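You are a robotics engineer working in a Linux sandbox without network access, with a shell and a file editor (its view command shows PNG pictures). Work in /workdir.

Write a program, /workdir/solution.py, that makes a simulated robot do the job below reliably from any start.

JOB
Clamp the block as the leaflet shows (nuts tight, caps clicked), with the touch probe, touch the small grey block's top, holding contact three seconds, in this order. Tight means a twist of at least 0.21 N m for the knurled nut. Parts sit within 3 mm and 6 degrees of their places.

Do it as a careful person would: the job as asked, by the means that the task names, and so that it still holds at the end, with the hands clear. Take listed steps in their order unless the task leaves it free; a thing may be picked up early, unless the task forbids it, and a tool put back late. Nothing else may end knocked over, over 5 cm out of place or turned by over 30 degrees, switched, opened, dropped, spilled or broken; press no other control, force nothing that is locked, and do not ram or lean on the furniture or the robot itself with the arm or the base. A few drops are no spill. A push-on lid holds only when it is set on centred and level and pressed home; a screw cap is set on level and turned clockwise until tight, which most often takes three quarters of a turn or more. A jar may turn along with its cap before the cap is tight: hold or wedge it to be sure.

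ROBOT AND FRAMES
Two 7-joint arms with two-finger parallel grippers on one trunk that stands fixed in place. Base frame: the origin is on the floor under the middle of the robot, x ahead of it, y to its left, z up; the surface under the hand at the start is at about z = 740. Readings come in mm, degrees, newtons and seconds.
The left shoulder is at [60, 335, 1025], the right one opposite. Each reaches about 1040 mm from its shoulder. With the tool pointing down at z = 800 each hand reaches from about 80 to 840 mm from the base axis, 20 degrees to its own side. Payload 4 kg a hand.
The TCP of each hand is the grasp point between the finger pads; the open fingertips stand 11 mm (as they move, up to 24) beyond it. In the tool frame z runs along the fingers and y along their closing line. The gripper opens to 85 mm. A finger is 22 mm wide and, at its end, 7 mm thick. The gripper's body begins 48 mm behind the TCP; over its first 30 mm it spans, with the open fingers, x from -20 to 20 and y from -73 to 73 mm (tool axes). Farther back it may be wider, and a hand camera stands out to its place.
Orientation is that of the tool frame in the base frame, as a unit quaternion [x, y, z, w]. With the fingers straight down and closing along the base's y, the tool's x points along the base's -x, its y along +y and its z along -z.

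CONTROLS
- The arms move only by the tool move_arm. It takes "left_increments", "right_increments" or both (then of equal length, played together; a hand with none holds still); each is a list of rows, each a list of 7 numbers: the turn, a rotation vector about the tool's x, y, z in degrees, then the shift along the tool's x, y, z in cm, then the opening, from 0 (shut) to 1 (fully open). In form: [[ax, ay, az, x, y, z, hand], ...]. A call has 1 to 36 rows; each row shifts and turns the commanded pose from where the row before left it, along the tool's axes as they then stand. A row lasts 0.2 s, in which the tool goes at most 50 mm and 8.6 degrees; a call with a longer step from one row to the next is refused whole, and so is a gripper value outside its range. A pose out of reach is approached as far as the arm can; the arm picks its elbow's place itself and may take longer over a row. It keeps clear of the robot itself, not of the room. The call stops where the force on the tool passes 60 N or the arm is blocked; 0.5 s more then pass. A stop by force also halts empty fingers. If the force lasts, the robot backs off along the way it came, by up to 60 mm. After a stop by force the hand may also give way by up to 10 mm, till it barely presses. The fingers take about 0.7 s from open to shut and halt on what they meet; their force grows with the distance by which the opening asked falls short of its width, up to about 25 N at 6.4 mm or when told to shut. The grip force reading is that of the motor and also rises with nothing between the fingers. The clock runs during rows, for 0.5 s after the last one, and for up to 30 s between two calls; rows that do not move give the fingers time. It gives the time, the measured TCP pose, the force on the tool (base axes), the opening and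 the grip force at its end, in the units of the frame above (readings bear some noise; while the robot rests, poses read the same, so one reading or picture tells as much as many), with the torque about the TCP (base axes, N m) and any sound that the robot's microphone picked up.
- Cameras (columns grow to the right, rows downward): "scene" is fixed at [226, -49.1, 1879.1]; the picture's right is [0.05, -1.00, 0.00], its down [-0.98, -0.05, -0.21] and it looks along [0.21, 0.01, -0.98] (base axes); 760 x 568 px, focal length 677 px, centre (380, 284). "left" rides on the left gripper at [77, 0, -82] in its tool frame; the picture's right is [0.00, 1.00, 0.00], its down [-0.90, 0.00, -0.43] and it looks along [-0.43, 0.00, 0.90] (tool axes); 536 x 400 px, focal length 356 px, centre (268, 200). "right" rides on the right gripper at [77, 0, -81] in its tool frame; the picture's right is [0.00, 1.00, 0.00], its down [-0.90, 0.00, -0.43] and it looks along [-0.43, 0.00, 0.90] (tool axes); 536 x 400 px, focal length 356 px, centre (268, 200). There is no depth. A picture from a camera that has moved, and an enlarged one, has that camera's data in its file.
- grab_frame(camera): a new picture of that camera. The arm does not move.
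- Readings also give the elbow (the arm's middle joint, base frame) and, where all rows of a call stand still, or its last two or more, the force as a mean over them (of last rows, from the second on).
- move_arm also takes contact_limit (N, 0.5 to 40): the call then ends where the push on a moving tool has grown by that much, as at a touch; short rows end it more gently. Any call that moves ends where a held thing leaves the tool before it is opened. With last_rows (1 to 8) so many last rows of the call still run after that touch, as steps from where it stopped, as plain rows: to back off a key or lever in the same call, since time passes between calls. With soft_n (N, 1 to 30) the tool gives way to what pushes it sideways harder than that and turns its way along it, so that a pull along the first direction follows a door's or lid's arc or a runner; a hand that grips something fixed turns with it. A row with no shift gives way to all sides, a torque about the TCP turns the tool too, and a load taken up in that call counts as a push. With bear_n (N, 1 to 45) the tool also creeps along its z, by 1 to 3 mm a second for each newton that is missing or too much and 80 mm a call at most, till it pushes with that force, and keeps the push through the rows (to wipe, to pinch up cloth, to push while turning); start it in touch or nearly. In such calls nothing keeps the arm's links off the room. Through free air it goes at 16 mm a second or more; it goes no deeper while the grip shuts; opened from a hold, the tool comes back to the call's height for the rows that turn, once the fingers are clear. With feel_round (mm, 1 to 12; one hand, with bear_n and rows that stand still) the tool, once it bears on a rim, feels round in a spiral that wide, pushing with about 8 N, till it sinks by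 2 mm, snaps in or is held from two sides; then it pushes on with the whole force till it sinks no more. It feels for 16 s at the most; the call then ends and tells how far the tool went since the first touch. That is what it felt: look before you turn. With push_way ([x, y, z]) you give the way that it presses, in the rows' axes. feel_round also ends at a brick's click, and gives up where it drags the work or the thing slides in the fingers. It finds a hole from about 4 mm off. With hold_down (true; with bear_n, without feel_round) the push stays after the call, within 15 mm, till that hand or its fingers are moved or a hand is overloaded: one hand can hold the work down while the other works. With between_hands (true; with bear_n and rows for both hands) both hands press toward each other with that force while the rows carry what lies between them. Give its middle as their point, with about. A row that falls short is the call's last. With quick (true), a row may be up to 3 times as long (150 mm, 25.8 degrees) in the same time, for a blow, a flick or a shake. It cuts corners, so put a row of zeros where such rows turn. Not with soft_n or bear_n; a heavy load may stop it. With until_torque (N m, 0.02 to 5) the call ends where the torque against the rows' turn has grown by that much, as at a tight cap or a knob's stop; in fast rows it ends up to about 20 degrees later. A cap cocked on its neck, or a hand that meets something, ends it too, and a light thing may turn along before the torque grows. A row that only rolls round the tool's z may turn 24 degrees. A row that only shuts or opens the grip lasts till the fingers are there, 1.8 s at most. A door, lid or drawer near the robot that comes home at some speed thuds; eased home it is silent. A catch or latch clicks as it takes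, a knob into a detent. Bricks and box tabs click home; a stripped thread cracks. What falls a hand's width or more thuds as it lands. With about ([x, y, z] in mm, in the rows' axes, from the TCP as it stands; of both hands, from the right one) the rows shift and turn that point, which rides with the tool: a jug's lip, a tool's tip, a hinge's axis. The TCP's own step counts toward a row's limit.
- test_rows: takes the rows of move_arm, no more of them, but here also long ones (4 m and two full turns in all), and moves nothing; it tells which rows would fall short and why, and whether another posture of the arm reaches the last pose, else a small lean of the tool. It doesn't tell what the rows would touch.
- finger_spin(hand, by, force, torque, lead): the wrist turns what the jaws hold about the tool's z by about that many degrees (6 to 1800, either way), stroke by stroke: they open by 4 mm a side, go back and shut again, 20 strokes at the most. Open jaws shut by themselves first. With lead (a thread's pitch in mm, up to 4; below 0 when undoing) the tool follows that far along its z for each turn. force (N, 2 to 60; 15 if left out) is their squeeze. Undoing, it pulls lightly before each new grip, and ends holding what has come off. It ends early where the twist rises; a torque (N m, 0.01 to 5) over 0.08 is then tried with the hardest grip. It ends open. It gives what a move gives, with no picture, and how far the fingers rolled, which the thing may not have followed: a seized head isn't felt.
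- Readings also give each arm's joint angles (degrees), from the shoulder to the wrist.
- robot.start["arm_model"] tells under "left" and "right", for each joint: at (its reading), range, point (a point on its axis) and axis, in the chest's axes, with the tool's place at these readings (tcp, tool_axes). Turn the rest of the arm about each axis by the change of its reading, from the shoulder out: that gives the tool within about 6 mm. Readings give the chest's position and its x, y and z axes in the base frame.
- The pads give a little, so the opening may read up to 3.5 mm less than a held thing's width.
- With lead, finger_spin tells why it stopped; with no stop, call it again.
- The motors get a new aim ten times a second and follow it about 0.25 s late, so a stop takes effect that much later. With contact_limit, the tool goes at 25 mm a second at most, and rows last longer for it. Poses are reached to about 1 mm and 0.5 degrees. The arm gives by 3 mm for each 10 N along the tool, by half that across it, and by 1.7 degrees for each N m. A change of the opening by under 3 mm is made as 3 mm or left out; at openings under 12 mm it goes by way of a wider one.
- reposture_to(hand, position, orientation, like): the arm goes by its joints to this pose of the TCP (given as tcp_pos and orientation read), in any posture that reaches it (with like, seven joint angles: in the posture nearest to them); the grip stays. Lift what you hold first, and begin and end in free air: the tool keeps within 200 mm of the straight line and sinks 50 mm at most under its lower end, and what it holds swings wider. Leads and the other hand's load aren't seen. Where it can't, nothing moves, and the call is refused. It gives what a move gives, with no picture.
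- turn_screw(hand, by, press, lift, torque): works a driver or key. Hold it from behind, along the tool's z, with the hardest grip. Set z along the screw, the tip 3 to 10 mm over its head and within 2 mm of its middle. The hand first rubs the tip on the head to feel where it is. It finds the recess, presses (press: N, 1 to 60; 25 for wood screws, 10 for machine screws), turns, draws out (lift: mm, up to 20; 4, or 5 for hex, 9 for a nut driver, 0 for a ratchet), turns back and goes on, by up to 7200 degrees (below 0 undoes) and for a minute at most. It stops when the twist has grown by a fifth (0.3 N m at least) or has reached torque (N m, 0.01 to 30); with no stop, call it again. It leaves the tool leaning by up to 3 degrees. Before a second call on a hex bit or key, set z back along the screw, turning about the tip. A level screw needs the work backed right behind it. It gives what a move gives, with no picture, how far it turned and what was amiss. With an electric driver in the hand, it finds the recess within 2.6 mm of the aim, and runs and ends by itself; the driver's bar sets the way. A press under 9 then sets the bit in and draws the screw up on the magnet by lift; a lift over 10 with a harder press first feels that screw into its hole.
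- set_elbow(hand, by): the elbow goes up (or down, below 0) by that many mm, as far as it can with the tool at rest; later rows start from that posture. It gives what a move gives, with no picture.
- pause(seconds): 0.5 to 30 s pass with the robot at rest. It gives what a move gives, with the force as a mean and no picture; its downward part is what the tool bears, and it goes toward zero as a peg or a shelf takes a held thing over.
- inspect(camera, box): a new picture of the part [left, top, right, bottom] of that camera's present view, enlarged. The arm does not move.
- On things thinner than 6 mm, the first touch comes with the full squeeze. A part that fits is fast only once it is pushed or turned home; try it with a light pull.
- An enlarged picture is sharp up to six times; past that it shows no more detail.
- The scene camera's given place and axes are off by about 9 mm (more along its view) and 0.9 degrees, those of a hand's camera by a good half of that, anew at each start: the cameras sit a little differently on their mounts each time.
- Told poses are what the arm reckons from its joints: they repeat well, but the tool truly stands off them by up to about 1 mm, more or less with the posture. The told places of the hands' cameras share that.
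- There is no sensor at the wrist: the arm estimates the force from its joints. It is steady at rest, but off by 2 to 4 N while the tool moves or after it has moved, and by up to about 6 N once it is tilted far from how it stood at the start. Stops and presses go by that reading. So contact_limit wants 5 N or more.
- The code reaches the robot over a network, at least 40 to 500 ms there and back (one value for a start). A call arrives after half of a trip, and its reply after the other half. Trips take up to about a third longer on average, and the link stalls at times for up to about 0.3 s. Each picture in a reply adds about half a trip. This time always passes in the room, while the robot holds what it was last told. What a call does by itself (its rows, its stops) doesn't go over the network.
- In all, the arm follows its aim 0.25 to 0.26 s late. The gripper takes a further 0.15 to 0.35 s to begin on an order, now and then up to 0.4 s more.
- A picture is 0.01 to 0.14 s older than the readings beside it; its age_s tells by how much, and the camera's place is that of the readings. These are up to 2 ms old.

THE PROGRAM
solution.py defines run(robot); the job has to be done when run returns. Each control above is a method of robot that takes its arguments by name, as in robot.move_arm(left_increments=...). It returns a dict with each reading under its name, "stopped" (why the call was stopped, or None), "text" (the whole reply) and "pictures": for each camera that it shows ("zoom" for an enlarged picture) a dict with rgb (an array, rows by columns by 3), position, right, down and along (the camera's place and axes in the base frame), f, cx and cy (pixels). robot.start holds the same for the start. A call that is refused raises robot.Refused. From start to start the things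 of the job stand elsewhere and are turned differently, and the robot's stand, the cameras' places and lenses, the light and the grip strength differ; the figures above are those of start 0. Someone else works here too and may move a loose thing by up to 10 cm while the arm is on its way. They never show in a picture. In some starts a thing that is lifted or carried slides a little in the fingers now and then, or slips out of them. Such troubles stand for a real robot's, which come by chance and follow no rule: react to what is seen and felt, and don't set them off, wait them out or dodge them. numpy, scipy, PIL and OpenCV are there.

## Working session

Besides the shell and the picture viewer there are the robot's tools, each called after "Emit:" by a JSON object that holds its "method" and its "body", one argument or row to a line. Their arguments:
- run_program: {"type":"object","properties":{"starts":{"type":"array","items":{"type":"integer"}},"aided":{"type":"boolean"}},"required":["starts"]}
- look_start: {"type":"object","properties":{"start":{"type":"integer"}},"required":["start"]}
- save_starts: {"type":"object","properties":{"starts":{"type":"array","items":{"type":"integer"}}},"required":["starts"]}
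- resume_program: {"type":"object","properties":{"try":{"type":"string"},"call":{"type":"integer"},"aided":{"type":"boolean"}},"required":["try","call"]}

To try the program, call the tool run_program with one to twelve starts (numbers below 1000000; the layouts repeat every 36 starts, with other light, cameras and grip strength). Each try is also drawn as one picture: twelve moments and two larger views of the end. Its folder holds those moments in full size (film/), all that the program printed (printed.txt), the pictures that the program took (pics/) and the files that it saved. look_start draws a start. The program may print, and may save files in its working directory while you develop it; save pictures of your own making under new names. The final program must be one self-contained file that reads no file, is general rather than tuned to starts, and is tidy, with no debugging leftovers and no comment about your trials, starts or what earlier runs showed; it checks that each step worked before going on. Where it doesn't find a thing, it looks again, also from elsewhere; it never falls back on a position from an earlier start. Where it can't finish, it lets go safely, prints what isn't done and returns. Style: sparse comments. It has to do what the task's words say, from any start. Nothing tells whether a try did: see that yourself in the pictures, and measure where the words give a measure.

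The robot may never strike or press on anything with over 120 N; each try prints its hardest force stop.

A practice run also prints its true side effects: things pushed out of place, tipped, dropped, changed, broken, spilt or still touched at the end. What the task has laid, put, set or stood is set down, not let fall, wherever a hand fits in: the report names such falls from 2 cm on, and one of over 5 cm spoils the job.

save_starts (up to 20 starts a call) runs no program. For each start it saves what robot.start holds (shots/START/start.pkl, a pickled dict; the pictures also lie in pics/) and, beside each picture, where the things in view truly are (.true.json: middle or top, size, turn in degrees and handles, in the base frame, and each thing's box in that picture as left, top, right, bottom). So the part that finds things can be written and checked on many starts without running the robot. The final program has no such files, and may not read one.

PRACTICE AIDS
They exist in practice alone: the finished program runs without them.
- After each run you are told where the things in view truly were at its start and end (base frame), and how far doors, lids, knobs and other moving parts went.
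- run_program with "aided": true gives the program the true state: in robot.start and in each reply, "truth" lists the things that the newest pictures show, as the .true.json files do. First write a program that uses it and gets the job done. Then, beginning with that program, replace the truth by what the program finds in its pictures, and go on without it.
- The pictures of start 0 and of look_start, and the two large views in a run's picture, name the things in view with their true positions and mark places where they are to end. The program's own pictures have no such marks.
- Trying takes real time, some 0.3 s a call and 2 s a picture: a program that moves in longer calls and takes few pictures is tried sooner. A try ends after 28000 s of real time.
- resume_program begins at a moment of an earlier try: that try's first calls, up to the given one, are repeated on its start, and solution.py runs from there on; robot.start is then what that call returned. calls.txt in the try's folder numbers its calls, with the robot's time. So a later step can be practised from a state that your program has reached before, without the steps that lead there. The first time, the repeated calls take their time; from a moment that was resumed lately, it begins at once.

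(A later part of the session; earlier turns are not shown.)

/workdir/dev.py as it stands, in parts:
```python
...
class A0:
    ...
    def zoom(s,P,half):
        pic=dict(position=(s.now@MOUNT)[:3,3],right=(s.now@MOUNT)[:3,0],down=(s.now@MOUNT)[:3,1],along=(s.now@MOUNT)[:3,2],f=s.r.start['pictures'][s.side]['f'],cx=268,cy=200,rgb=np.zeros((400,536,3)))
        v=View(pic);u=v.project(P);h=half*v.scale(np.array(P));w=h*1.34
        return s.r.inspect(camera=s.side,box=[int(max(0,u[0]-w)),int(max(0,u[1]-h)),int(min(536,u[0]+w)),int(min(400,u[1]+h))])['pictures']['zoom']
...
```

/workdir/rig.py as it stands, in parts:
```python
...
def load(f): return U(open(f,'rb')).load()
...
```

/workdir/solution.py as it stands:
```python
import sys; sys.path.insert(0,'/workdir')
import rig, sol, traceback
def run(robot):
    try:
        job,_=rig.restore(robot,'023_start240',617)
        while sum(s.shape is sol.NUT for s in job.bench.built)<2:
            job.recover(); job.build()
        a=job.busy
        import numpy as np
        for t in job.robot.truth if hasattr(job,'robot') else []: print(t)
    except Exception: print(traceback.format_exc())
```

```bash
cd /workdir && grep -v "built\|plate error" runs/028_start240/log.txt | cut -c1-250
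```

```text
621 1093/657/4 strap <clamp [644.7, 57.5, 775.9] t0 h-89 m1.00> 0.24366876948099195 <clamp [644.4, 58.0, 775.9] t0 h-89 m0.59> [n001]
621 1093/657/4 hop 12.0 left grip 0 c0.0 <nut [560.8, 387.4, 748.1] t0 h151 m0.67> (c0.0 yaw0 tilt0 open42 rise0.0) -> <nut [644.4, 51.0, 793.8] t0 h0 m1.00> (c0.0 yaw-30 tilt0 open42 rise0.0) 
624 1101/662/4 sight <nut [560.8, 387.4, 748.1] t0 h162 m0.69> [-0.07 -0.01 -0.  ] [n002]
626 1105/663/4 down None [-0.36  0.45  0.72] [-0.6  0.2 -1.1] 
627 1106/664/4 shut 29.2 30.4 [0.04 0.35 1.02] [-0.8 -0.3 -1.6] 
632 1113/672/4 load 0.69 0.69 [-0.38 -0.1   0.21] [-0.    0.18 -0.  ] 29.2 [n003]
635 1118/677/5 feed None [-0.32 -0.67 26.34] [-0.4 -0.8 -1.3] 
636 1120/679/5 feed None [-0.42 -0.07  7.24] [-2.4  1.8  5. ] 
637 1122/681/5 feed None [-0.12 -0.07  6.34] [-4.1  3.   8.8] 
638 1186/731/5 spin 1825.108931601113 [-0.22 -0.37  2.94] 44.4 [-0.5 -0.4 -2. ] None ['chest axes: [[1.0, 0.0, 0.0], [0.0, 1.0, 0.0], [0.0, 0.0, 1.0]]', 'fingers rolled: 900.0', 'strokes: 6'] 
640 1246/781/5 spin 925.108931601113 [-0.22  0.03 -0.96] 44.4 [ 0.8  0.2 -0.6] None ['chest axes: [[1.0, 0.0, 0.0], [0.0, 1.0, 0.0], [0.0, 0.0, 1.0]]', 'fingers rolled: 710.0', 'strokes: 5'] 
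642 1278/808/5 spin 215.108931601113 [-0.62  0.03  1.34] 44.4 [-1.7 -1.5 -0.9] None ['chest axes: [[1.0, 0.0, 0.0], [0.0, 1.0, 0.0], [0.0, 0.0, 1.0]]', 'fingers rolled: 215.0', 'strokes: 3'] 
647 1285/815/5 stroke 0.22 0 125 [-0.52 -0.17 -0.26] 28.8 [-3.9 -0.9 -2.4] [0.02, -0.06, -0.04]  
651 1292/821/5 stroke 0.22 -76 145 [-0.32 -0.27 -0.66] 30.0 [-2.5 -1.2 -1.4] [0.12, -0.21, 0.1]  
655 1300/829/5 stroke 0.22 -96 145 [-0.32 -0.27 -0.46] 29.5 [-5.2 -1.6 -0.3] [0.08, -0.16, 0.04]  
659 1307/838/5 stroke 0.22 -96 110 [-0.92 -0.47  0.54] 28.8 [-1.1 -0.9 -0.8] [0.0, -0.02, -0.04] stopped in row 5 (left hand): the torque grew by the amount  
663 1313/845/5 stroke 0.22 -61 79 [-0.32  0.13 -0.06] 28.8 [-0.5 -0.9 -2.2] [0.26, 0.07, 0.1] stopped in row 3 (left hand): the torque grew by the amount  
667 1321/854/5 stroke 0.4 -30 145 [-0.12 -0.17  0.54] 29.2 [-3.4 -0.8  0.3] [0.13, -0.22, -0.04]  
671 1329/864/5 stroke 0.4 -96 145 [-0.22 -0.27  0.34] 29.2 [-1.   0.  -1.5] [0.07, -0.27, -0.05]  
675 1336/873/5 stroke 0.4 -96 145 [-0.72 -0.37  0.74] 29.5 [-0.5  1.   0.1] [-0.07, -0.1, 0.01]  
680 1340/877/5 confirm <nut [644.6, 50.5, 793.3] t0 h6 m0.67> [ 0.2  -0.49 -0.54] True [n004]
680 1340/882/10 hop 21.0 left grip 14 c0.2 <nut [645.4, 286.3, 766.1] t0 h156 m0.65> (c0.4 yaw-15 tilt14 open42 rise0.0) -> <nut [479.5, -24.5, 748.0] t0 h0 m1.00> (c0.4 yaw-45 tilt14 open42 rise0.0) 
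682 1350/888/10 sight <nut [644.9, 286.9, 766.1] t0 h152 m0.65> [-0.46  0.63  0.  ] [n005]
684 1354/890/10 down None [0.29 0.28 0.09] [-1.8 -0.6 -1.1] 
685 1356/891/10 shut 29.5 30.4 [ 0.39 -0.02  0.49] [-1.7 -0.7 -0.6] 
689 1361/897/10 load 0.72 0.72 [-0.6  -0.01  0.06] [ 0.01  0.12 -0.  ] 29.5 [n006]
691 1365/901/10 set down None [-0.1  -0.25  0.55] [-0.4 -0.9 -1.5] 
698 1376/910/11 strap <clamp [645.1, -95.8, 775.9] t0 h89 m1.00> 0.26533462575626443 <clamp [644.6, -96.0, 775.9] t0 h90 m0.58> [n007]
698 1376/910/11 hop 12.0 right grip 0 c0.0 <nut [479.5, -24.5, 748.0] t0 h132 m1.00> (c0.0 yaw29 tilt0 open42 rise0.0) -> <nut [644.6, -89.0, 793.8] t0 h0 m1.00> (c0.0 yaw29 tilt0 open42 rise0.0) 
701 1385/916/12 sight <nut [479.9, -25.9, 748.0] t0 h-74 m0.64> [ 0.41 -1.37  0.  ] [n008]
703 1389/918/12 down None [-0.26  0.24  0.08] [-1.7 -1.   2.7] 
704 1391/919/12 shut 29.5 30.4 [-0.16 -0.26  0.18] [-1.6 -1.   1.9] 
709 1397/926/12 load 0.71 0.71 [0.08 0.4  0.28] [0.  0.1 0. ] 29.5 [n009]
712 1402/931/12 feed None [ 0.18  0.14 26.34] [-0.6  1.   1.1] 
713 1404/935/12 feed None [ 0.18 -0.16  7.24] [-2.4 -0.8  8.8] 
714 1406/936/12 feed None [0.98 0.24 6.14] [-1.9 -0.5 11.9] 
715 1470/994/12 spin 1767.7171874146443 [ 0.88 -0.36  3.24] 44.4 [-0.7  1.4 -0.6] None ['chest axes: [[1.0, 0.0, 0.0], [0.0, 1.0, 0.0], [0.0, 0.0, 1.0]]', 'fingers rolled: 900.0', 'strokes: 6'] 
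717 1532/1050/12 spin 867.7171874146443 [-0.02 -0.36 -1.06] 44.4 [-1.5  1.4  1.4] None ['chest axes: [[1.0, 0.0, 0.0], [0.0, 1.0, 0.0], [0.0, 0.0, 1.0]]', 'fingers rolled: 730.0', 'strokes: 5'] 
719 1557/1073/12 spin 137.7171874146443 [0.28 0.34 2.64] 44.4 [-0.9  0.8  0.8] None ['chest axes: [[1.0, 0.0, 0.0], [0.0, 1.0, 0.0], [0.0, 0.0, 1.0]]', 'fingers rolled: 138.0', 'strokes: 3'] 
724 1565/1082/12 stroke 0.22 -91 145 [ 0.08 -0.06 -0.36] 29.2 [1.  1.4 2.8] [0.01, 0.37, -0.01]  
728 1573/1091/12 stroke 0.22 -96 145 [ 0.18  0.04 -0.76] 28.8 [0.  2.  1.3] [0.09, 0.09, 0.11]  
732 1581/1099/12 stroke 0.22 -96 145 [ 0.28  0.14 -0.66] 28.8 [0.4 2.6 1.9] [0.07, 0.0, 0.04]  
736 1588/1105/12 stroke 0.22 -96 125 [ 0.28  0.14 -0.86] 28.8 [-0.6  1.6  1.8] [0.01, -0.07, -0.01] stopped in row 6 (right hand): the torque grew by the amount 
740 1595/1114/12 stroke 0.22 -76 137 [ 0.18 -0.16 -0.66] 28.8 [-0.5  2.3  1.3] [-0.27, 0.03, -0.11] stopped in row 6 (right hand): the torque grew by the amount 
744 1603/1124/12 stroke 0.4 -88 145 [ 0.28 -0.16 -0.26] 30.0 [2.  1.  1.7] [-0.17, 0.34, 0.13]  
748 1610/1131/12 stroke 0.4 -96 145 [ 0.38 -0.06 -0.26] 30.0 [-0.9 -0.7  1.9] [0.29, 0.06, 0.34]  
752 1617/1140/12 stroke 0.4 -96 145 [ 0.48  0.24 -0.36] 30.0 [ 0.1 -0.5  1.4] [0.03, 0.09, 0.26]  
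757 1621/1144/13 confirm <nut [644.7, -89.0, 793.4] t0 h60 m0.67> [ 0.08  0.   -0.37] True [n010]
```

```bash
cd /workdir && cp -r src bak/src_0810 && cp final.py solution.py
```

```text
(no output)
```

Emit:
{"method": "run_program", "body": {
  "starts": [403,416,429,442,455,468,481,494,507,520]
}}

```text
start 403: the program ran to its end; ended at 1725 s after 725 calls; force stops 0; side effects: none; picture: runs/029_start403/film.png
truly, at the start (base frame, mm): locating pin middle [368.0, 392.0, 760.0], turned 60.0 degrees; locating pin middle [662.0, 405.0, 760.0], turned -54.0 degrees; locating pin middle [592.0, 390.0, 748.0], turned -177.0 degrees; locating pin middle [615.0, 175.0, 760.0], turned 166.0 degrees; copper chill plate middle [485.0, -189.0, 755.0], turned -90.0 degrees; small grey block middle [640.0, -205.0, 783.0], turned -88.0 degrees; heel post middle [685.0, 6.0, 753.0], turned -19.0 degrees; brass bush middle [472.0, 267.0, 764.0], turned -136.0 degrees; small strap clamp middle [360.0, -243.0, 746.0], turned -46.0 degrees; thick washer middle [564.0, 201.0, 767.0], turned 90.0 degrees; heel post middle [383.0, 0.0, 753.0], turned -141.0 degrees; brass bush middle [671.0, 137.0, 746.0], turned 19.0 degrees; small strap clamp middle [626.0, -180.0, 746.0], turned -64.0 degrees; thick washer middle [564.0, 247.0, 767.0], turned 90.0 degrees; knurled nut middle [601.0, -32.0, 766.0], turned -28.0 degrees; spatter cap middle [429.0, 407.0, 748.0], turned -88.0 degrees
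truly, at the end (base frame, mm): locating pin middle [510.0, 65.0, 763.0], turned 0.0 degrees; locating pin middle [580.0, -5.0, 763.0], turned -159.0 degrees; locating pin middle [510.0, -5.0, 763.0], turned 64.0 degrees; locating pin middle [580.0, 65.0, 763.0], turned 151.0 degrees; copper chill plate middle [545.0, 30.0, 761.0], turned -90.0 degrees; small grey block middle [545.0, 31.0, 795.0], turned -90.0 degrees; small strap clamp middle [546.0, 107.0, 776.0], turned 90.0 degrees; thick washer middle [545.0, 100.0, 784.0], turned 63.0 degrees; heel post middle [545.0, 135.0, 756.0], turned -175.0 degrees; small strap clamp middle [546.0, -46.0, 776.0], turned -90.0 degrees; knurled nut middle [545.0, -40.0, 794.0], turned -99.0 degrees; spatter cap middle [545.0, -40.0, 815.0], turned -150.0 degrees; knurled nut middle [545.0, 100.0, 794.0], turned -17.0 degrees; spatter cap middle [545.0, 100.0, 815.0], turned 8.0 degrees; touch probe middle [367.0, -105.0, 753.0], turned 109.0 degrees; powder hopper middle [535.0, 420.0, 788.0], turned -90.0 degrees

start 416: the program ran to its end; ended at 1944 s after 893 calls; force stops 0; side effects: none; picture: runs/029_start416/film.png
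truly, at the start (base frame, mm): locating pin middle [335.0, 288.0, 760.0], turned -29.0 degrees; locating pin middle [440.0, 166.0, 760.0], turned -29.0 degrees; locating pin middle [661.0, 204.0, 760.0], turned 46.0 degrees; locating pin middle [523.0, 221.0, 760.0], turned 162.0 degrees; copper chill plate middle [485.0, -138.0, 755.0], turned -90.0 degrees; small grey block middle [612.0, -219.0, 777.0], turned -84.0 degrees; heel post middle [409.0, 285.0, 753.0], turned 23.0 degrees; brass bush middle [655.0, 389.0, 746.0], turned -87.0 degrees; small strap clamp middle [350.0, 66.0, 746.0], turned -44.0 degrees; thick washer middle [564.0, 251.0, 767.0], turned 90.0 degrees; heel post middle [348.0, 374.0, 753.0], turned 71.0 degrees; brass bush middle [431.0, 423.0, 746.0], turned -37.0 degrees; small strap clamp middle [706.0, 125.0, 746.0], turned -80.0 degrees; thick washer middle [564.0, 297.0, 767.0], turned 90.0 degrees; knurled nut middle [608.0, 297.0, 766.0], turned -94.0 degrees; spatter cap middle [394.0, 425.0, 748.0], turned -159.0 degrees
truly, at the end (base frame, mm): locating pin middle [510.0, 115.0, 763.0], turned -58.0 degrees; locating pin middle [510.0, 45.0, 763.0], turned -28.0 degrees; locating pin middle [580.0, 45.0, 763.0], turned 14.0 degrees; locating pin middle [580.0, 115.0, 763.0], turned 147.0 degrees; copper chill plate middle [546.0, 81.0, 761.0], turned -90.0 degrees; small grey block middle [545.0, 80.0, 795.0], turned 90.0 degrees; heel post middle [545.0, 185.0, 756.0], turned -37.0 degrees; small strap clamp middle [545.0, 157.0, 776.0], turned 90.0 degrees; thick washer middle [545.0, 10.0, 784.0], turned 64.0 degrees; small strap clamp middle [545.0, 4.0, 776.0], turned -91.0 degrees; thick washer middle [545.0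, 150.0, 784.0], turned 90.0 degrees; knurled nut middle [545.0, 10.0, 794.0], turned 177.0 degrees; spatter cap middle [545.0, 150.0, 815.0], turned 171.0 degrees; knurled nut middle [545.0, 150.0, 794.0], turned 153.0 degrees; spatter cap middle [545.0, 10.0, 815.0], turned 120.0 degrees; touch probe middle [367.0, -125.0, 753.0], turned 128.0 degrees

start 429: the program ran to its end; ended at 1504 s after 708 calls; force stops 0; side effects: none; picture: runs/029_start429/film.png
truly, at the start (base frame, mm): locating pin middle [453.0, 355.0, 760.0], turned 160.0 degrees; locating pin middle [745.0, 14.0, 760.0], turned -67.0 degrees; locating pin middle [543.0, 149.0, 760.0], turned -40.0 degrees; locating pin middle [499.0, 150.0, 760.0], turned -19.0 degrees; copper chill plate middle [585.0, -238.0, 755.0], turned -90.0 degrees; small grey block middle [712.0, -238.0, 781.0], turned 34.0 degrees; heel post middle [747.0, 290.0, 753.0], turned -153.0 degrees; brass bush middle [472.0, -51.0, 746.0], turned -76.0 degrees; small strap clamp middle [861.0, -345.0, 746.0], turned -158.0 degrees; thick washer middle [664.0, 151.0, 767.0], turned 90.0 degrees; heel post middle [553.0, 361.0, 753.0], turned -179.0 degrees; brass bush middle [473.0, 11.0, 746.0], turned -117.0 degrees; small strap clamp middle [530.0, -85.0, 746.0], turned -68.0 degrees; thick washer middle [664.0, 197.0, 767.0], turned 90.0 degrees; knurled nut middle [680.0, 21.0, 766.0], turned -60.0 degrees; spatter cap middle [625.0, 17.0, 766.0], turned -60.0 degrees
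truly, at the end (base frame, mm): locating pin middle [680.0, -55.0, 763.0], turned -170.0 degrees; locating pin middle [610.0, -55.0, 763.0], turned -67.0 degrees; locating pin middle [680.0, 15.0, 763.0], turned -58.0 degrees; locating pin middle [610.0, 16.0, 763.0], turned -34.0 degrees; copper chill plate middle [645.0, -20.0, 761.0], turned -89.0 degrees; small grey block middle [646.0, -19.0, 795.0], turned 90.0 degrees; small strap clamp middle [646.0, -97.0, 776.0], turned -90.0 degrees; heel post middle [645.0, 85.0, 756.0], turned 120.0 degrees; small strap clamp middle [645.0, 58.0, 776.0], turned 91.0 degrees; thick washer middle [645.0, -90.0, 784.0], turned 60.0 degrees; spatter cap middle [645.0, 50.0, 815.0], turned 128.0 degrees; knurled nut middle [645.0, 50.0, 794.0], turned 126.0 degrees; touch probe middle [493.0, -259.0, 753.0], turned 24.0 degrees; yellow hose middle [512.0, -459.0, 744.0]; orange hose middle [512.0, -503.0, 744.0]; white hose middle [512.0, -415.0, 744.0]

start 442: the program ran to its end; ended at 1507 s after 723 calls; force stops 0; side effects: none; picture: runs/029_start442/film.png
truly, at the start (base frame, mm): locating pin middle [424.0, 246.0, 760.0], turned 152.0 degrees; locating pin middle [544.0, -28.0, 760.0], turned 15.0 degrees; locating pin middle [474.0, 450.0, 760.0], turned -86.0 degrees; locating pin middle [390.0, 291.0, 760.0], turned -21.0 degrees; copper chill plate middle [585.0, -138.0, 755.0], turned -90.0 degrees; small grey block middle [781.0, -269.0, 771.0], turned 132.0 degrees; heel post middle [537.0, 329.0, 753.0], turned 140.0 degrees; brass bush middle [475.0, 331.0, 746.0], turned -133.0 degrees; small strap clamp middle [761.0, -117.0, 746.0], turned -23.0 degrees; thick washer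 middle [664.0, 251.0, 767.0], turned 90.0 degrees; heel post middle [479.0, 376.0, 753.0], turned -167.0 degrees; brass bush middle [653.0, 352.0, 764.0], turned 120.0 degrees; small strap clamp middle [871.0, -231.0, 746.0], turned 153.0 degrees; thick washer middle [664.0, 297.0, 767.0], turned 90.0 degrees; knurled nut middle [570.0, 113.0, 766.0], turned -149.0 degrees; spatter cap middle [683.0, 147.0, 766.0], turned 64.0 degrees
truly, at the end (base frame, mm): locating pin middle [610.0, 45.0, 763.0], turned -175.0 degrees; locating pin middle [680.0, 45.0, 763.0], turned -1.0 degrees; locating pin middle [680.0, 115.0, 763.0], turned -116.0 degrees; locating pin middle [610.0, 115.0, 763.0], turned -51.0 degrees; copper chill plate middle [645.0, 79.0, 761.0], turned -91.0 degrees; small grey block middle [646.0, 80.0, 795.0], turned -89.0 degrees; heel post middle [645.0, -25.0, 756.0], turned 64.0 degrees; brass bush middle [645.0, 150.0, 764.0], turned -148.0 degrees; small strap clamp middle [645.0, 157.0, 776.0], turned 90.0 degrees; thick washer middle [645.0, 10.0, 784.0], turned 61.0 degrees; heel post middle [645.0, 185.0, 756.0], turned 133.0 degrees; brass bush middle [645.0, 10.0, 764.0], turned 118.0 degrees; small strap clamp middle [645.0, 4.0, 776.0], turned -90.0 degrees; thick washer middle [645.0, 150.0, 784.0], turned 90.0 degrees; knurled nut middle [645.0, 150.0, 794.0], turned 156.0 degrees; spatter cap middle [645.0, 150.0, 815.0], turned 59.0 degrees

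start 455: the program ran to its end; ended at 1645 s after 702 calls; force stops 0; side effects: none; picture: runs/029_start455/film.png
truly, at the start (base frame, mm): locating pin middle [364.0, -94.0, 760.0], turned -81.0 degrees; locating pin middle [349.0, 75.0, 760.0], turned -157.0 degrees; locating pin middle [672.0, 10.0, 748.0], turned -92.0 degrees; locating pin middle [744.0, 301.0, 760.0], turned -42.0 degrees; copper chill plate middle [485.0, -238.0, 755.0], turned -90.0 degrees; small grey block middle [638.0, -387.0, 779.0], turned 134.0 degrees; heel post middle [670.0, 77.0, 753.0], turned -44.0 degrees; brass bush middle [429.0, 66.0, 746.0], turned 175.0 degrees; small strap clamp middle [682.0, -160.0, 746.0], turned -121.0 degrees; thick washer middle [564.0, 151.0, 767.0], turned 90.0 degrees; heel post middle [291.0, 119.0, 753.0], turned -155.0 degrees; brass bush middle [516.0, 196.0, 764.0], turned 118.0 degrees; small strap clamp middle [635.0, -322.0, 746.0], turned -90.0 degrees; thick washer middle [564.0, 197.0, 767.0], turned 90.0 degrees; knurled nut middle [377.0, 249.0, 748.0], turned -10.0 degrees; spatter cap middle [548.0, -22.0, 766.0], turned 124.0 degrees
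truly, at the end (base frame, mm): locating pin middle [510.0, 15.0, 763.0], turned -81.0 degrees; locating pin middle [580.0, -55.0, 763.0], turned 173.0 degrees; locating pin middle [510.0, -55.0, 763.0], turned -57.0 degrees; locating pin middle [580.0, 15.0, 763.0], turned -72.0 degrees; copper chill plate middle [545.0, -19.0, 761.0], turned -90.0 degrees; small grey block middle [546.0, -20.0, 795.0], turned -90.0 degrees; brass bush middle [545.0, -90.0, 764.0], turned -170.0 degrees; small strap clamp middle [545.0, -97.0, 776.0], turned -90.0 degrees; thick washer middle [545.0, -90.0, 784.0], turned 62.0 degrees; heel post middle [545.0, 85.0, 756.0], turned -140.0 degrees; brass bush middle [545.0, 50.0, 764.0], turned 105.0 degrees; small strap clamp middle [545.0, 57.0, 776.0], turned 90.0 degrees; thick washer middle [545.0, 50.0, 784.0], turned 60.0 degrees; knurled nut middle [545.0, -90.0, 793.0], turned -125.0 degrees; spatter cap middle [545.0, 50.0, 815.0], turned 154.0 degrees; knurled nut middle [545.0, 50.0, 793.0], turned 117.0 degrees

start 468: the program ran to its end; ended at 1263 s after 577 calls; force stops 0; side effects: none; picture: runs/029_start468/film.png
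truly, at the start (base frame, mm): locating pin middle [688.0, 126.0, 760.0], turned -99.0 degrees; locating pin middle [440.0, 7.0, 760.0], turned -17.0 degrees; locating pin middle [337.0, 304.0, 760.0], turned 54.0 degrees; locating pin middle [580.0, 85.0, 763.0], turned 92.0 degrees; copper chill plate middle [485.0, -238.0, 755.0], turned -90.0 degrees; small grey block middle [599.0, -339.0, 773.0], turned 159.0 degrees; heel post middle [637.0, 315.0, 753.0], turned 150.0 degrees; brass bush middle [530.0, -12.0, 764.0], turned -99.0 degrees; small strap clamp middle [335.0, -107.0, 746.0], turned 134.0 degrees; thick washer middle [564.0, 151.0, 767.0], turned 90.0 degrees; heel post middle [395.0, 366.0, 753.0], turned 62.0 degrees; brass bush middle [417.0, 284.0, 746.0], turned 148.0 degrees; small strap clamp middle [296.0, -300.0, 746.0], turned 3.0 degrees; thick washer middle [564.0, 197.0, 767.0], turned 90.0 degrees; knurled nut middle [689.0, -63.0, 748.0], turned -85.0 degrees; spatter cap middle [542.0, 35.0, 766.0], turned 143.0 degrees
truly, at the end (base frame, mm): locating pin middle [580.0, 15.0, 763.0], turned -114.0 degrees; locating pin middle [510.0, 15.0, 763.0], turned -17.0 degrees; locating pin middle [510.0, -55.0, 763.0], turned 9.0 degrees; locating pin middle [580.0, -55.0, 763.0], turned 92.0 degrees; copper chill plate middle [545.0, -19.0, 761.0], turned -90.0 degrees; small grey block middle [546.0, -20.0, 795.0], turned -90.0 degrees; heel post middle [545.0, 85.0, 756.0], turned 30.0 degrees; small strap clamp middle [545.0, 57.0, 776.0], turned 90.0 degrees; thick washer middle [545.0, -90.0, 784.0], turned 63.0 degrees; small strap clamp middle [546.0, -96.0, 776.0], turned -90.0 degrees; thick washer middle [545.0, 50.0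, 784.0], turned 63.0 degrees; knurled nut middle [545.0, -90.0, 793.0], turned -167.0 degrees; spatter cap middle [545.0, -90.0, 815.0], turned 99.0 degrees; knurled nut middle [545.0, 50.0, 793.0], turned -133.0 degrees; spatter cap middle [545.0, 50.0, 815.0], turned 103.0 degrees; touch probe middle [737.0, -343.0, 753.0], turned 16.0 degrees

start 481: the program ran to its end; ended at 1590 s after 746 calls; force stops 0; side effects: none; picture: runs/029_start481/film.png
truly, at the start (base frame, mm): locating pin middle [535.0, 118.0, 760.0], turned -115.0 degrees; locating pin middle [526.0, 24.0, 760.0], turned -99.0 degrees; locating pin middle [500.0, -5.0, 748.0], turned 26.0 degrees; locating pin middle [783.0, 217.0, 760.0], turned -89.0 degrees; copper chill plate middle [585.0, -238.0, 755.0], turned -90.0 degrees; small grey block middle [758.0, -213.0, 771.0], turned -63.0 degrees; heel post middle [787.0, 289.0, 753.0], turned 163.0 degrees; brass bush middle [620.0, -13.0, 764.0], turned -133.0 degrees; small strap clamp middle [883.0, -287.0, 746.0], turned -161.0 degrees; thick washer middle [664.0, 151.0, 767.0], turned 90.0 degrees; heel post middle [436.0, 149.0, 753.0], turned -40.0 degrees; brass bush middle [533.0, 160.0, 746.0], turned 88.0 degrees; small strap clamp middle [479.0, -119.0, 746.0], turned 106.0 degrees; thick washer middle [664.0, 197.0, 767.0], turned 90.0 degrees; knurled nut middle [690.0, -40.0, 766.0], turned 134.0 degrees; spatter cap middle [749.0, 129.0, 748.0], turned 148.0 degrees
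truly, at the end (base frame, mm): locating pin middle [610.0, 15.0, 763.0], turned -129.0 degrees; locating pin middle [680.0, -54.0, 763.0], turned -98.0 degrees; locating pin middle [610.0, -55.0, 763.0], turned -104.0 degrees; locating pin middle [680.0, 15.0, 763.0], turned -105.0 degrees; copper chill plate middle [645.0, -18.0, 761.0], turned -90.0 degrees; small grey block middle [645.0, -20.0, 795.0], turned 90.0 degrees; small strap clamp middle [645.0, -97.0, 776.0], turned -89.0 degrees; small strap clamp middle [645.0, 57.0, 776.0], turned 90.0 degrees; knurled nut middle [645.0, 50.0, 793.0], turned 83.0 degrees; spatter cap middle [645.0, -90.0, 815.0], turned 58.0 degrees; knurled nut middle [645.0, -90.0, 794.0], turned -53.0 degrees; spatter cap middle [645.0, 50.0, 815.0], turned -152.0 degrees; touch probe middle [402.0, 54.0, 753.0], turned 141.0 degrees; yellow hose middle [512.0, -459.0, 744.0]; orange hose middle [512.0, -503.0, 744.0]; white hose middle [512.0, -415.0, 744.0]

start 494: the program ran to its end; ended at 1638 s after 722 calls; force stops 0; side effects: none; picture: runs/029_start494/film.png
truly, at the start (base frame, mm): locating pin middle [495.0, 220.0, 760.0], turned -92.0 degrees; locating pin middle [357.0, 168.0, 760.0], turned 11.0 degrees; locating pin middle [600.0, 224.0, 760.0], turned -47.0 degrees; locating pin middle [418.0, 343.0, 760.0], turned 100.0 degrees; copper chill plate middle [525.0, -138.0, 755.0], turned -85.0 degrees; small grey block middle [636.0, -165.0, 778.0], turned -3.0 degrees; heel post middle [396.0, 9.0, 753.0], turned -154.0 degrees; brass bush middle [563.0, 48.0, 764.0], turned 10.0 degrees; small strap clamp middle [662.0, 97.0, 746.0], turned -107.0 degrees; thick washer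 middle [564.0, 251.0, 767.0], turned 90.0 degrees; heel post middle [324.0, 334.0, 753.0], turned 168.0 degrees; brass bush middle [437.0, 225.0, 746.0], turned -146.0 degrees; small strap clamp middle [371.0, -143.0, 746.0], turned 67.0 degrees; thick washer middle [564.0, 297.0, 767.0], turned 90.0 degrees; knurled nut middle [535.0, 374.0, 766.0], turned 81.0 degrees; spatter cap middle [706.0, 320.0, 748.0], turned -61.0 degrees
truly, at the end (base frame, mm): locating pin middle [580.0, 115.0, 763.0], turned -107.0 degrees; locating pin middle [510.0, 115.0, 763.0], turned -4.0 degrees; locating pin middle [580.0, 46.0, 763.0], turned -77.0 degrees; locating pin middle [510.0, 45.0, 763.0], turned 47.0 degrees; copper chill plate middle [546.0, 80.0, 761.0], turned -90.0 degrees; small grey block middle [546.0, 81.0, 795.0], turned 90.0 degrees; heel post middle [545.0, -25.0, 756.0], turned 161.0 degrees; small strap clamp middle [546.0, 3.0, 776.0], turned -90.0 degrees; thick washer middle [545.0, 10.0, 784.0], turned 54.0 degrees; heel post middle [545.0, 185.0, 756.0], turned 78.0 degrees; small strap clamp middle [544.0, 157.0, 776.0], turned 90.0 degrees; thick washer middle [545.0, 150.0, 784.0], turned 90.0 degrees; knurled nut middle [545.0, 10.0, 794.0], turned -13.0 degrees; spatter cap middle [545.0, 150.0, 815.0], turned -31.0 degrees; knurled nut middle [545.0, 150.0, 793.0], turned 105.0 degrees; spatter cap middle [545.0, 10.0, 815.0], turned 112.0 degrees

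start 507: the program ran to its end; ended at 1627 s after 689 calls; force stops 0; side effects: none; picture: runs/029_start507/film.png
truly, at the start (base frame, mm): locating pin middle [489.0, 101.0, 760.0], turned 137.0 degrees; locating pin middle [447.0, 157.0, 760.0], turned -30.0 degrees; locating pin middle [542.0, -41.0, 760.0], turned -9.0 degrees; locating pin middle [398.0, 199.0, 760.0], turned -145.0 degrees; copper chill plate middle [600.0, -135.0, 755.0], turned -94.0 degrees; small grey block middle [741.0, -237.0, 771.0], turned -86.0 degrees; heel post middle [473.0, 258.0, 753.0], turned 92.0 degrees; brass bush middle [522.0, 180.0, 746.0], turned 13.0 degrees; small strap clamp middle [674.0, -242.0, 746.0], turned 5.0 degrees; thick washer middle [664.0, 251.0, 767.0], turned 90.0 degrees; heel post middle [448.0, 421.0, 753.0], turned -151.0 degrees; brass bush middle [783.0, 149.0, 746.0], turned 104.0 degrees; small strap clamp middle [467.0, 14.0, 746.0], turned 118.0 degrees; thick washer middle [664.0, 297.0, 767.0], turned 90.0 degrees; knurled nut middle [776.0, 366.0, 748.0], turned -40.0 degrees; spatter cap middle [780.0, 270.0, 748.0], turned 133.0 degrees
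truly, at the end (base frame, mm): locating pin middle [680.0, 115.0, 763.0], turned 153.0 degrees; locating pin middle [680.0, 45.0, 763.0], turned -45.0 degrees; locating pin middle [610.0, 115.0, 763.0], turned 35.0 degrees; locating pin middle [610.0, 45.0, 763.0], turned -161.0 degrees; copper chill plate middle [646.0, 79.0, 761.0], turned -90.0 degrees; small grey block middle [646.0, 81.0, 795.0], turned -90.0 degrees; heel post middle [645.0, 185.0, 756.0], turned 46.0 degrees; small strap clamp middle [645.0, 3.0, 776.0], turned -90.0 degrees; thick washer middle [645.0, 10.0, 784.0], turned 61.0 degrees; heel post middle [645.0, -25.0, 756.0], turned 119.0 degrees; brass bush middle [645.0, 10.0, 764.0], turned 28.0 degrees; small strap clamp middle [645.0, 157.0, 776.0], turned 90.0 degrees; thick washer middle [645.0, 150.0, 784.0], turned 91.0 degrees; knurled nut middle [645.0, 10.0, 794.0], turned 143.0 degrees; spatter cap middle [645.0, 150.0, 815.0], turned 59.0 degrees; knurled nut middle [645.0, 150.0, 794.0], turned -146.0 degrees

start 520: the program ran to its end; ended at 1780 s after 780 calls; force stops 0; side effects: none; picture: runs/029_start520/film.png
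truly, at the start (base frame, mm): locating pin middle [585.0, -6.0, 760.0], turned -21.0 degrees; locating pin middle [446.0, 70.0, 760.0], turned 105.0 degrees; locating pin middle [681.0, 283.0, 760.0], turned 118.0 degrees; locating pin middle [600.0, 468.0, 760.0], turned 18.0 degrees; copper chill plate middle [526.0, -88.0, 755.0], turned -89.0 degrees; small grey block middle [742.0, -232.0, 771.0], turned -143.0 degrees; heel post middle [348.0, 159.0, 753.0], turned -16.0 degrees; brass bush middle [656.0, 324.0, 746.0], turned 21.0 degrees; small strap clamp middle [678.0, 42.0, 746.0], turned -70.0 degrees; thick washer middle [564.0, 301.0, 767.0], turned 90.0 degrees; heel post middle [350.0, 364.0, 753.0], turned -167.0 degrees; brass bush middle [402.0, 416.0, 746.0], turned -9.0 degrees; small strap clamp middle [764.0, -138.0, 746.0], turned 130.0 degrees; thick washer middle [564.0, 347.0, 767.0], turned 90.0 degrees; knurled nut middle [708.0, 390.0, 748.0], turned -146.0 degrees; spatter cap middle [493.0, 236.0, 766.0], turned 4.0 degrees
truly, at the end (base frame, mm): locating pin middle [580.0, 165.0, 763.0], turned -6.0 degrees; locating pin middle [580.0, 95.0, 763.0], turned 90.0 degrees; locating pin middle [510.0, 165.0, 763.0], turned 121.0 degrees; locating pin middle [510.0, 95.0, 763.0], turned -12.0 degrees; copper chill plate middle [545.0, 130.0, 761.0], turned -90.0 degrees; small grey block middle [546.0, 130.0, 795.0], turned -90.0 degrees; heel post middle [545.0, 235.0, 756.0], turned -47.0 degrees; brass bush middle [545.0, 200.0, 764.0], turned 6.0 degrees; small strap clamp middle [545.0, 207.0, 776.0], turned 90.0 degrees; thick washer middle [545.0, 60.0, 784.0], turned 44.0 degrees; brass bush middle [545.0, 60.0, 764.0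], turned -57.0 degrees; small strap clamp middle [545.0, 54.0, 776.0], turned -91.0 degrees; thick washer middle [545.0, 200.0, 784.0], turned 89.0 degrees; knurled nut middle [545.0, 200.0, 794.0], turned 150.0 degrees; spatter cap middle [545.0, 200.0, 815.0], turned 4.0 degrees; knurled nut middle [545.0, 60.0, 794.0], turned -1.0 degrees
```

```bash
cd /workdir; cat endsheet.py; python3 endsheet.py 029; wc -c runs/029_*/printed.txt; tail -5 runs/029_start429/calls.txt | cut -c1-200
```

```text
import sys,glob,os
from PIL import Image,ImageDraw
runs=sorted(glob.glob(f'runs/{sys.argv[1]}_*'))
tiles=[]
for r in runs:
    ps=sorted(glob.glob(r+'/pics/*.png'),key=lambda f:int(os.path.basename(f).split('_')[0]))
    wide=[p for p in ps if 'zoom' not in p][-1]
    im=Image.open(wide).convert('RGB'); ImageDraw.Draw(im).text((4,4),r[5:]+' '+os.path.basename(wide),fill=(255,255,0)); tiles.append(im)
W=3; H=(len(tiles)+W-1)//W
sheet=Image.new('RGB',(536*W,400*H))
for i,t in enumerate(tiles): sheet.paste(t,(536*(i%W),400*(i//W)))
sheet.save('v/a.png')
for r in runs:
    L=[l.split() for l in open(r+'/calls.txt')]
    spins=[l[1] for l in L if l[3]=='finger_spin']
    seq=''.join('p' if l[3]=='pause' else '.' for l in L)
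    i=seq.rfind('ppppp'); 
    print(r,'spins',len(spins),'pauses',seq.count('p'),'hold',float(L[i+4][1])-float(L[i][1]) if i>0 else None, 'first-pause after last spin',float(L[seq.find('p')][1])>float(spins[-1]))
runs/029_start403 spins 6 pauses 9 hold 7.0 first-pause after last spin True
runs/029_start416 spins 4 pauses 10 hold 7.2000000000000455 first-pause after last spin True
runs/029_start429 spins 6 pauses 10 hold 6.7999999999999545 first-pause after last spin True
runs/029_start442 spins 6 pauses 10 hold 6.400000000000091 first-pause after last spin True
runs/029_start455 spins 6 pauses 13 hold 7.2000000000000455 first-pause after last spin True
runs/029_start468 spins 6 pauses 10 hold 6.599999999999909 first-pause after last spin True
runs/029_start481 spins 6 pauses 10 hold 6.5 first-pause after last spin True
runs/029_start494 spins 6 pauses 10 hold 6.900000000000091 first-pause after last spin True
runs/029_start507 spins 6 pauses 9 hold 7.2999999999999545 first-pause after last spin True
runs/029_start520 spins 5 pauses 10 hold 7.400000000000091 first-pause after last spin True
0 runs/029_start403/printed.txt
0 runs/029_start416/printed.txt
0 runs/029_start429/printed.txt
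0 runs/029_start442/printed.txt
0 runs/029_start455/printed.txt
0 runs/029_start468/printed.txt
0 runs/029_start481/printed.txt
0 runs/029_start494/printed.txt
0 runs/029_start507/printed.txt
0 runs/029_start520/printed.txt
0 total
704 1498.1 s move_arm
705 1498.2 s inspect
706 1500.5 s move_arm
707 1500.7 s inspect
708 1503.7 s move_arm
```

View /workdir/runs/029_start429/film.png

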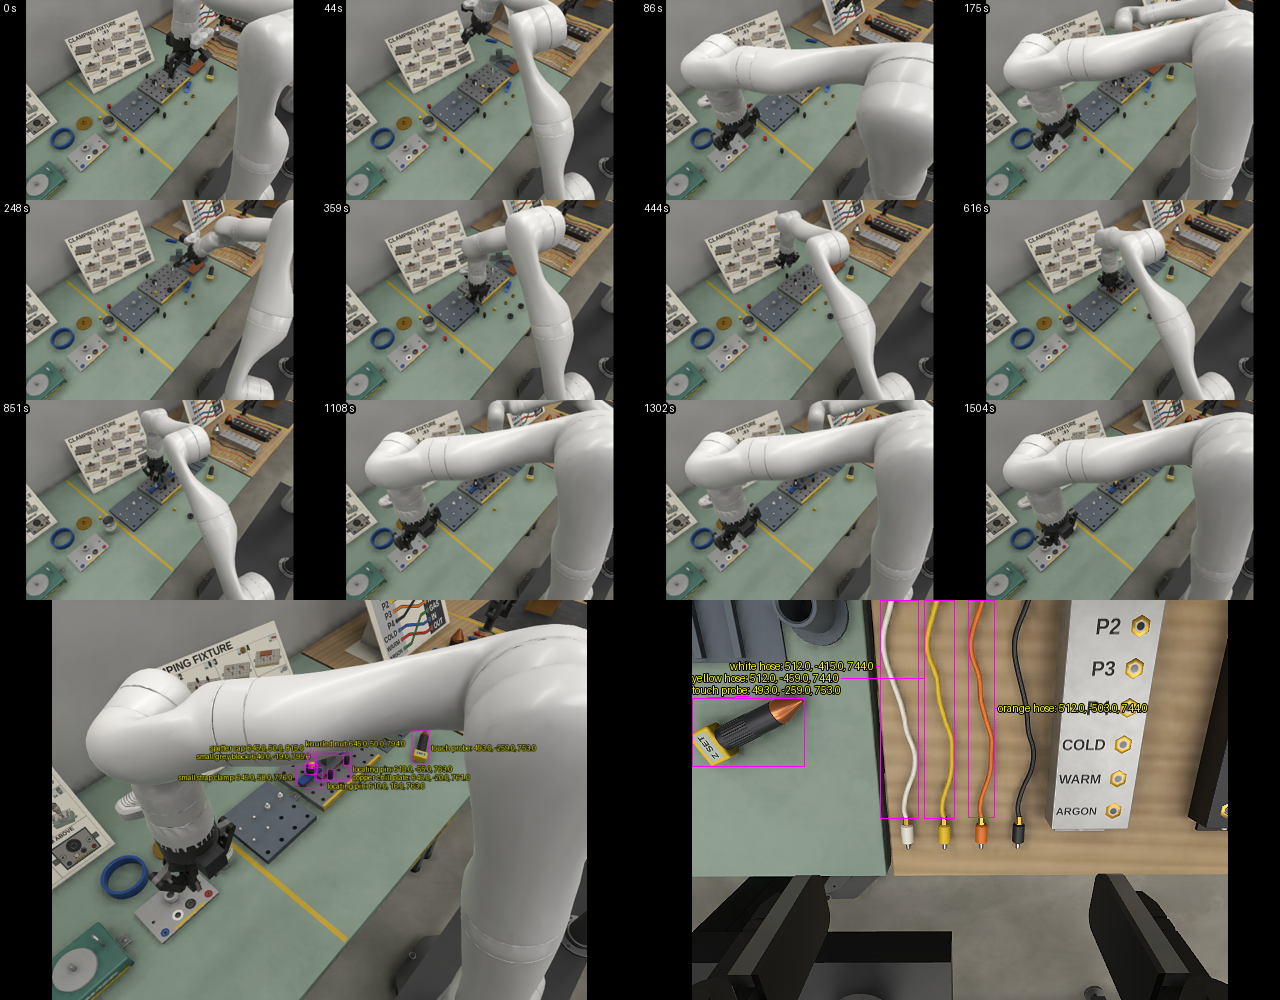

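```bash
cd /workdir && ls runs/029_start429/pics/*.png | sort -t/ -k4 -n | tail -16; cat > last.py <<'EOF'
import sys,glob,os
from PIL import Image,ImageDraw
r=sys.argv[1]; n=int(sys.argv[2]) if len(sys.argv)>2 else 12; skip=int(sys.argv[3]) if len(sys.argv)>3 else 0
ps=sorted(glob.glob(f'runs/{r}/pics/*.png'),key=lambda f:int(os.path.basename(f).split('_')[0]))
ps=ps[len(ps)-n-skip:len(ps)-skip]
W=4;H=(n+W-1)//W
sheet=Image.new('RGB',(400*W,300*H))
for i,p in enumerate(ps):
    im=Image.open(p).convert('RGB').resize((400,300)); ImageDraw.Draw(im).text((4,4),os.path.basename(p),fill=(255,255,0)); sheet.paste(im,(400*(i%W),300*(i//W)))
sheet.save('v/b.png')
EOF
python3 last.py 029_start429 16; ls runs/029_start429/film
```

```text
runs/029_start429/pics/684_zoom.png
runs/029_start429/pics/692_zoom.png
runs/029_start429/pics/700_zoom.png
runs/029_start429/pics/701_right.png
runs/029_start429/pics/710_zoom.png
runs/029_start429/pics/714_zoom.png
runs/029_start429/pics/716_zoom.png
runs/029_start429/pics/718_zoom.png
runs/029_start429/pics/720_zoom.png
runs/029_start429/pics/722_zoom.png
runs/029_start429/pics/731_zoom.png
runs/029_start429/pics/732_right.png
runs/029_start429/pics/751_zoom.png
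runs/029_start429/pics/758_zoom.png
runs/029_start429/pics/760_zoom.png
runs/029_start429/pics/762_zoom.png
00_0s.png
01_44s.png
02_86s.png
03_175s.png
04_248s.png
05_359s.png
06_444s.png
07_616s.png
08_851s.png
09_1108s.png
10_1302s.png
11_1504s.png
```

View /workdir/v/b.png

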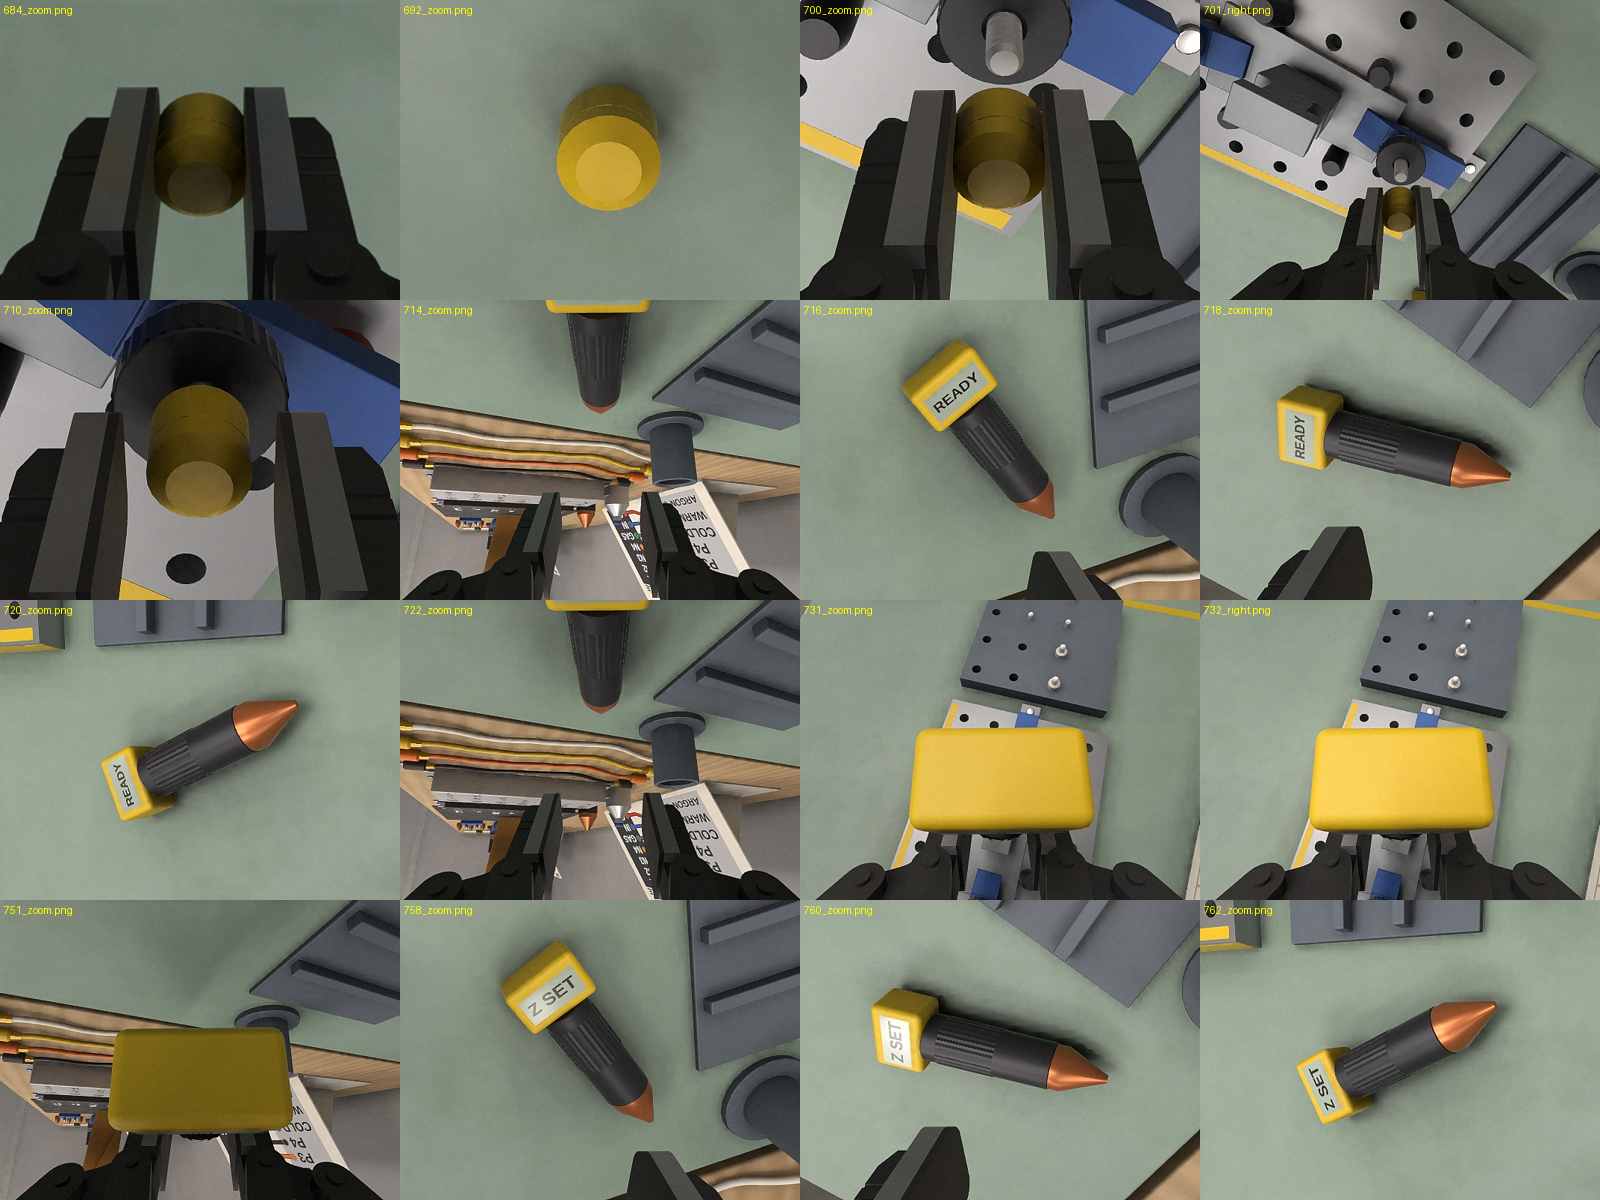

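```bash
cd /workdir && cat runs/029_start429/pics/710_zoom.json | head -c 600; echo; cat > proof.py <<'EOF'
"""per run: last close-up on each stud's cap seat, and the last pictures (probe display)"""
import sys,glob,os,json,numpy as np
from PIL import Image,ImageDraw
rows=[]
for r in sorted(glob.glob(f'runs/{sys.argv[1]}_*')):
    ps=sorted(glob.glob(r+'/pics/*zoom.png'),key=lambda f:int(os.path.basename(f).split('_')[0]))
    cams=[]
    for p in ps:
        j=json.load(open(p[:-4]+'.json')); j=j.get('camera',j) if isinstance(j.get('camera'),dict) else j
        w,h=Image.open(p).size
        d=np.array(j['along'])*j['f']+np.array(j['right'])*(w/2-j['cx'])+np.array(j['down'])*(h/2-j['cy'])
        o=np.array(j['position']); cams.append((o+d*(815-o[2])/d[2],o,j['f']))
    n=int(r.split('start')[1])
    best=None
    for px in (545,645):
        for py in (-20,30,80,130):
            hits=[[i for i,(c,o,f) in enumerate(cams) if np.hypot(c[0]-px,c[1]-py-s)<9 and o[2]<980 and f>900] for s in (70,-70)]
            sc=min(map(len,hits))
            if best is None or sc>best[0]: best=(sc,hits)
    pick=[ps[h[-1]] if h else ps[0] for h in best[1]]
    def yellow(p):
        a=np.array(Image.open(p).convert('RGB')).astype(int); return ((a[...,0]>120)&(a[...,1]>100)&(a[...,2]<a[...,1]*0.45)).mean()
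    rows.append((n,pick+ps[-3:-1]))
W,H=200,150
sheet=Image.new('RGB',(W*8,H*((len(rows)+1)//2)))
for k,(n,pp) in enumerate(rows):
    for i,p in enumerate(pp):
        im=Image.open(p).convert('RGB').resize((W,H),Image.LANCZOS); ImageDraw.Draw(im).text((3,3),f'{n} '+os.path.basename(p)[:-9],fill=(255,0,0)); sheet.paste(im,(W*(i+4*(k%2)),H*(k//2)))
sheet.save('v/b.png')
EOF
python3 proof.py 029
```

```text
{"position": [712.5, -51.6, 922.9], "right": [0.4986, -0.8669, -0.0002], "down": [-0.7827, -0.4503, 0.4297], "along": [-0.3725, -0.2141, -0.903], "f": 1103.6, "cx": 271.1, "cy": -6.2, "age_s": 0.078}
```

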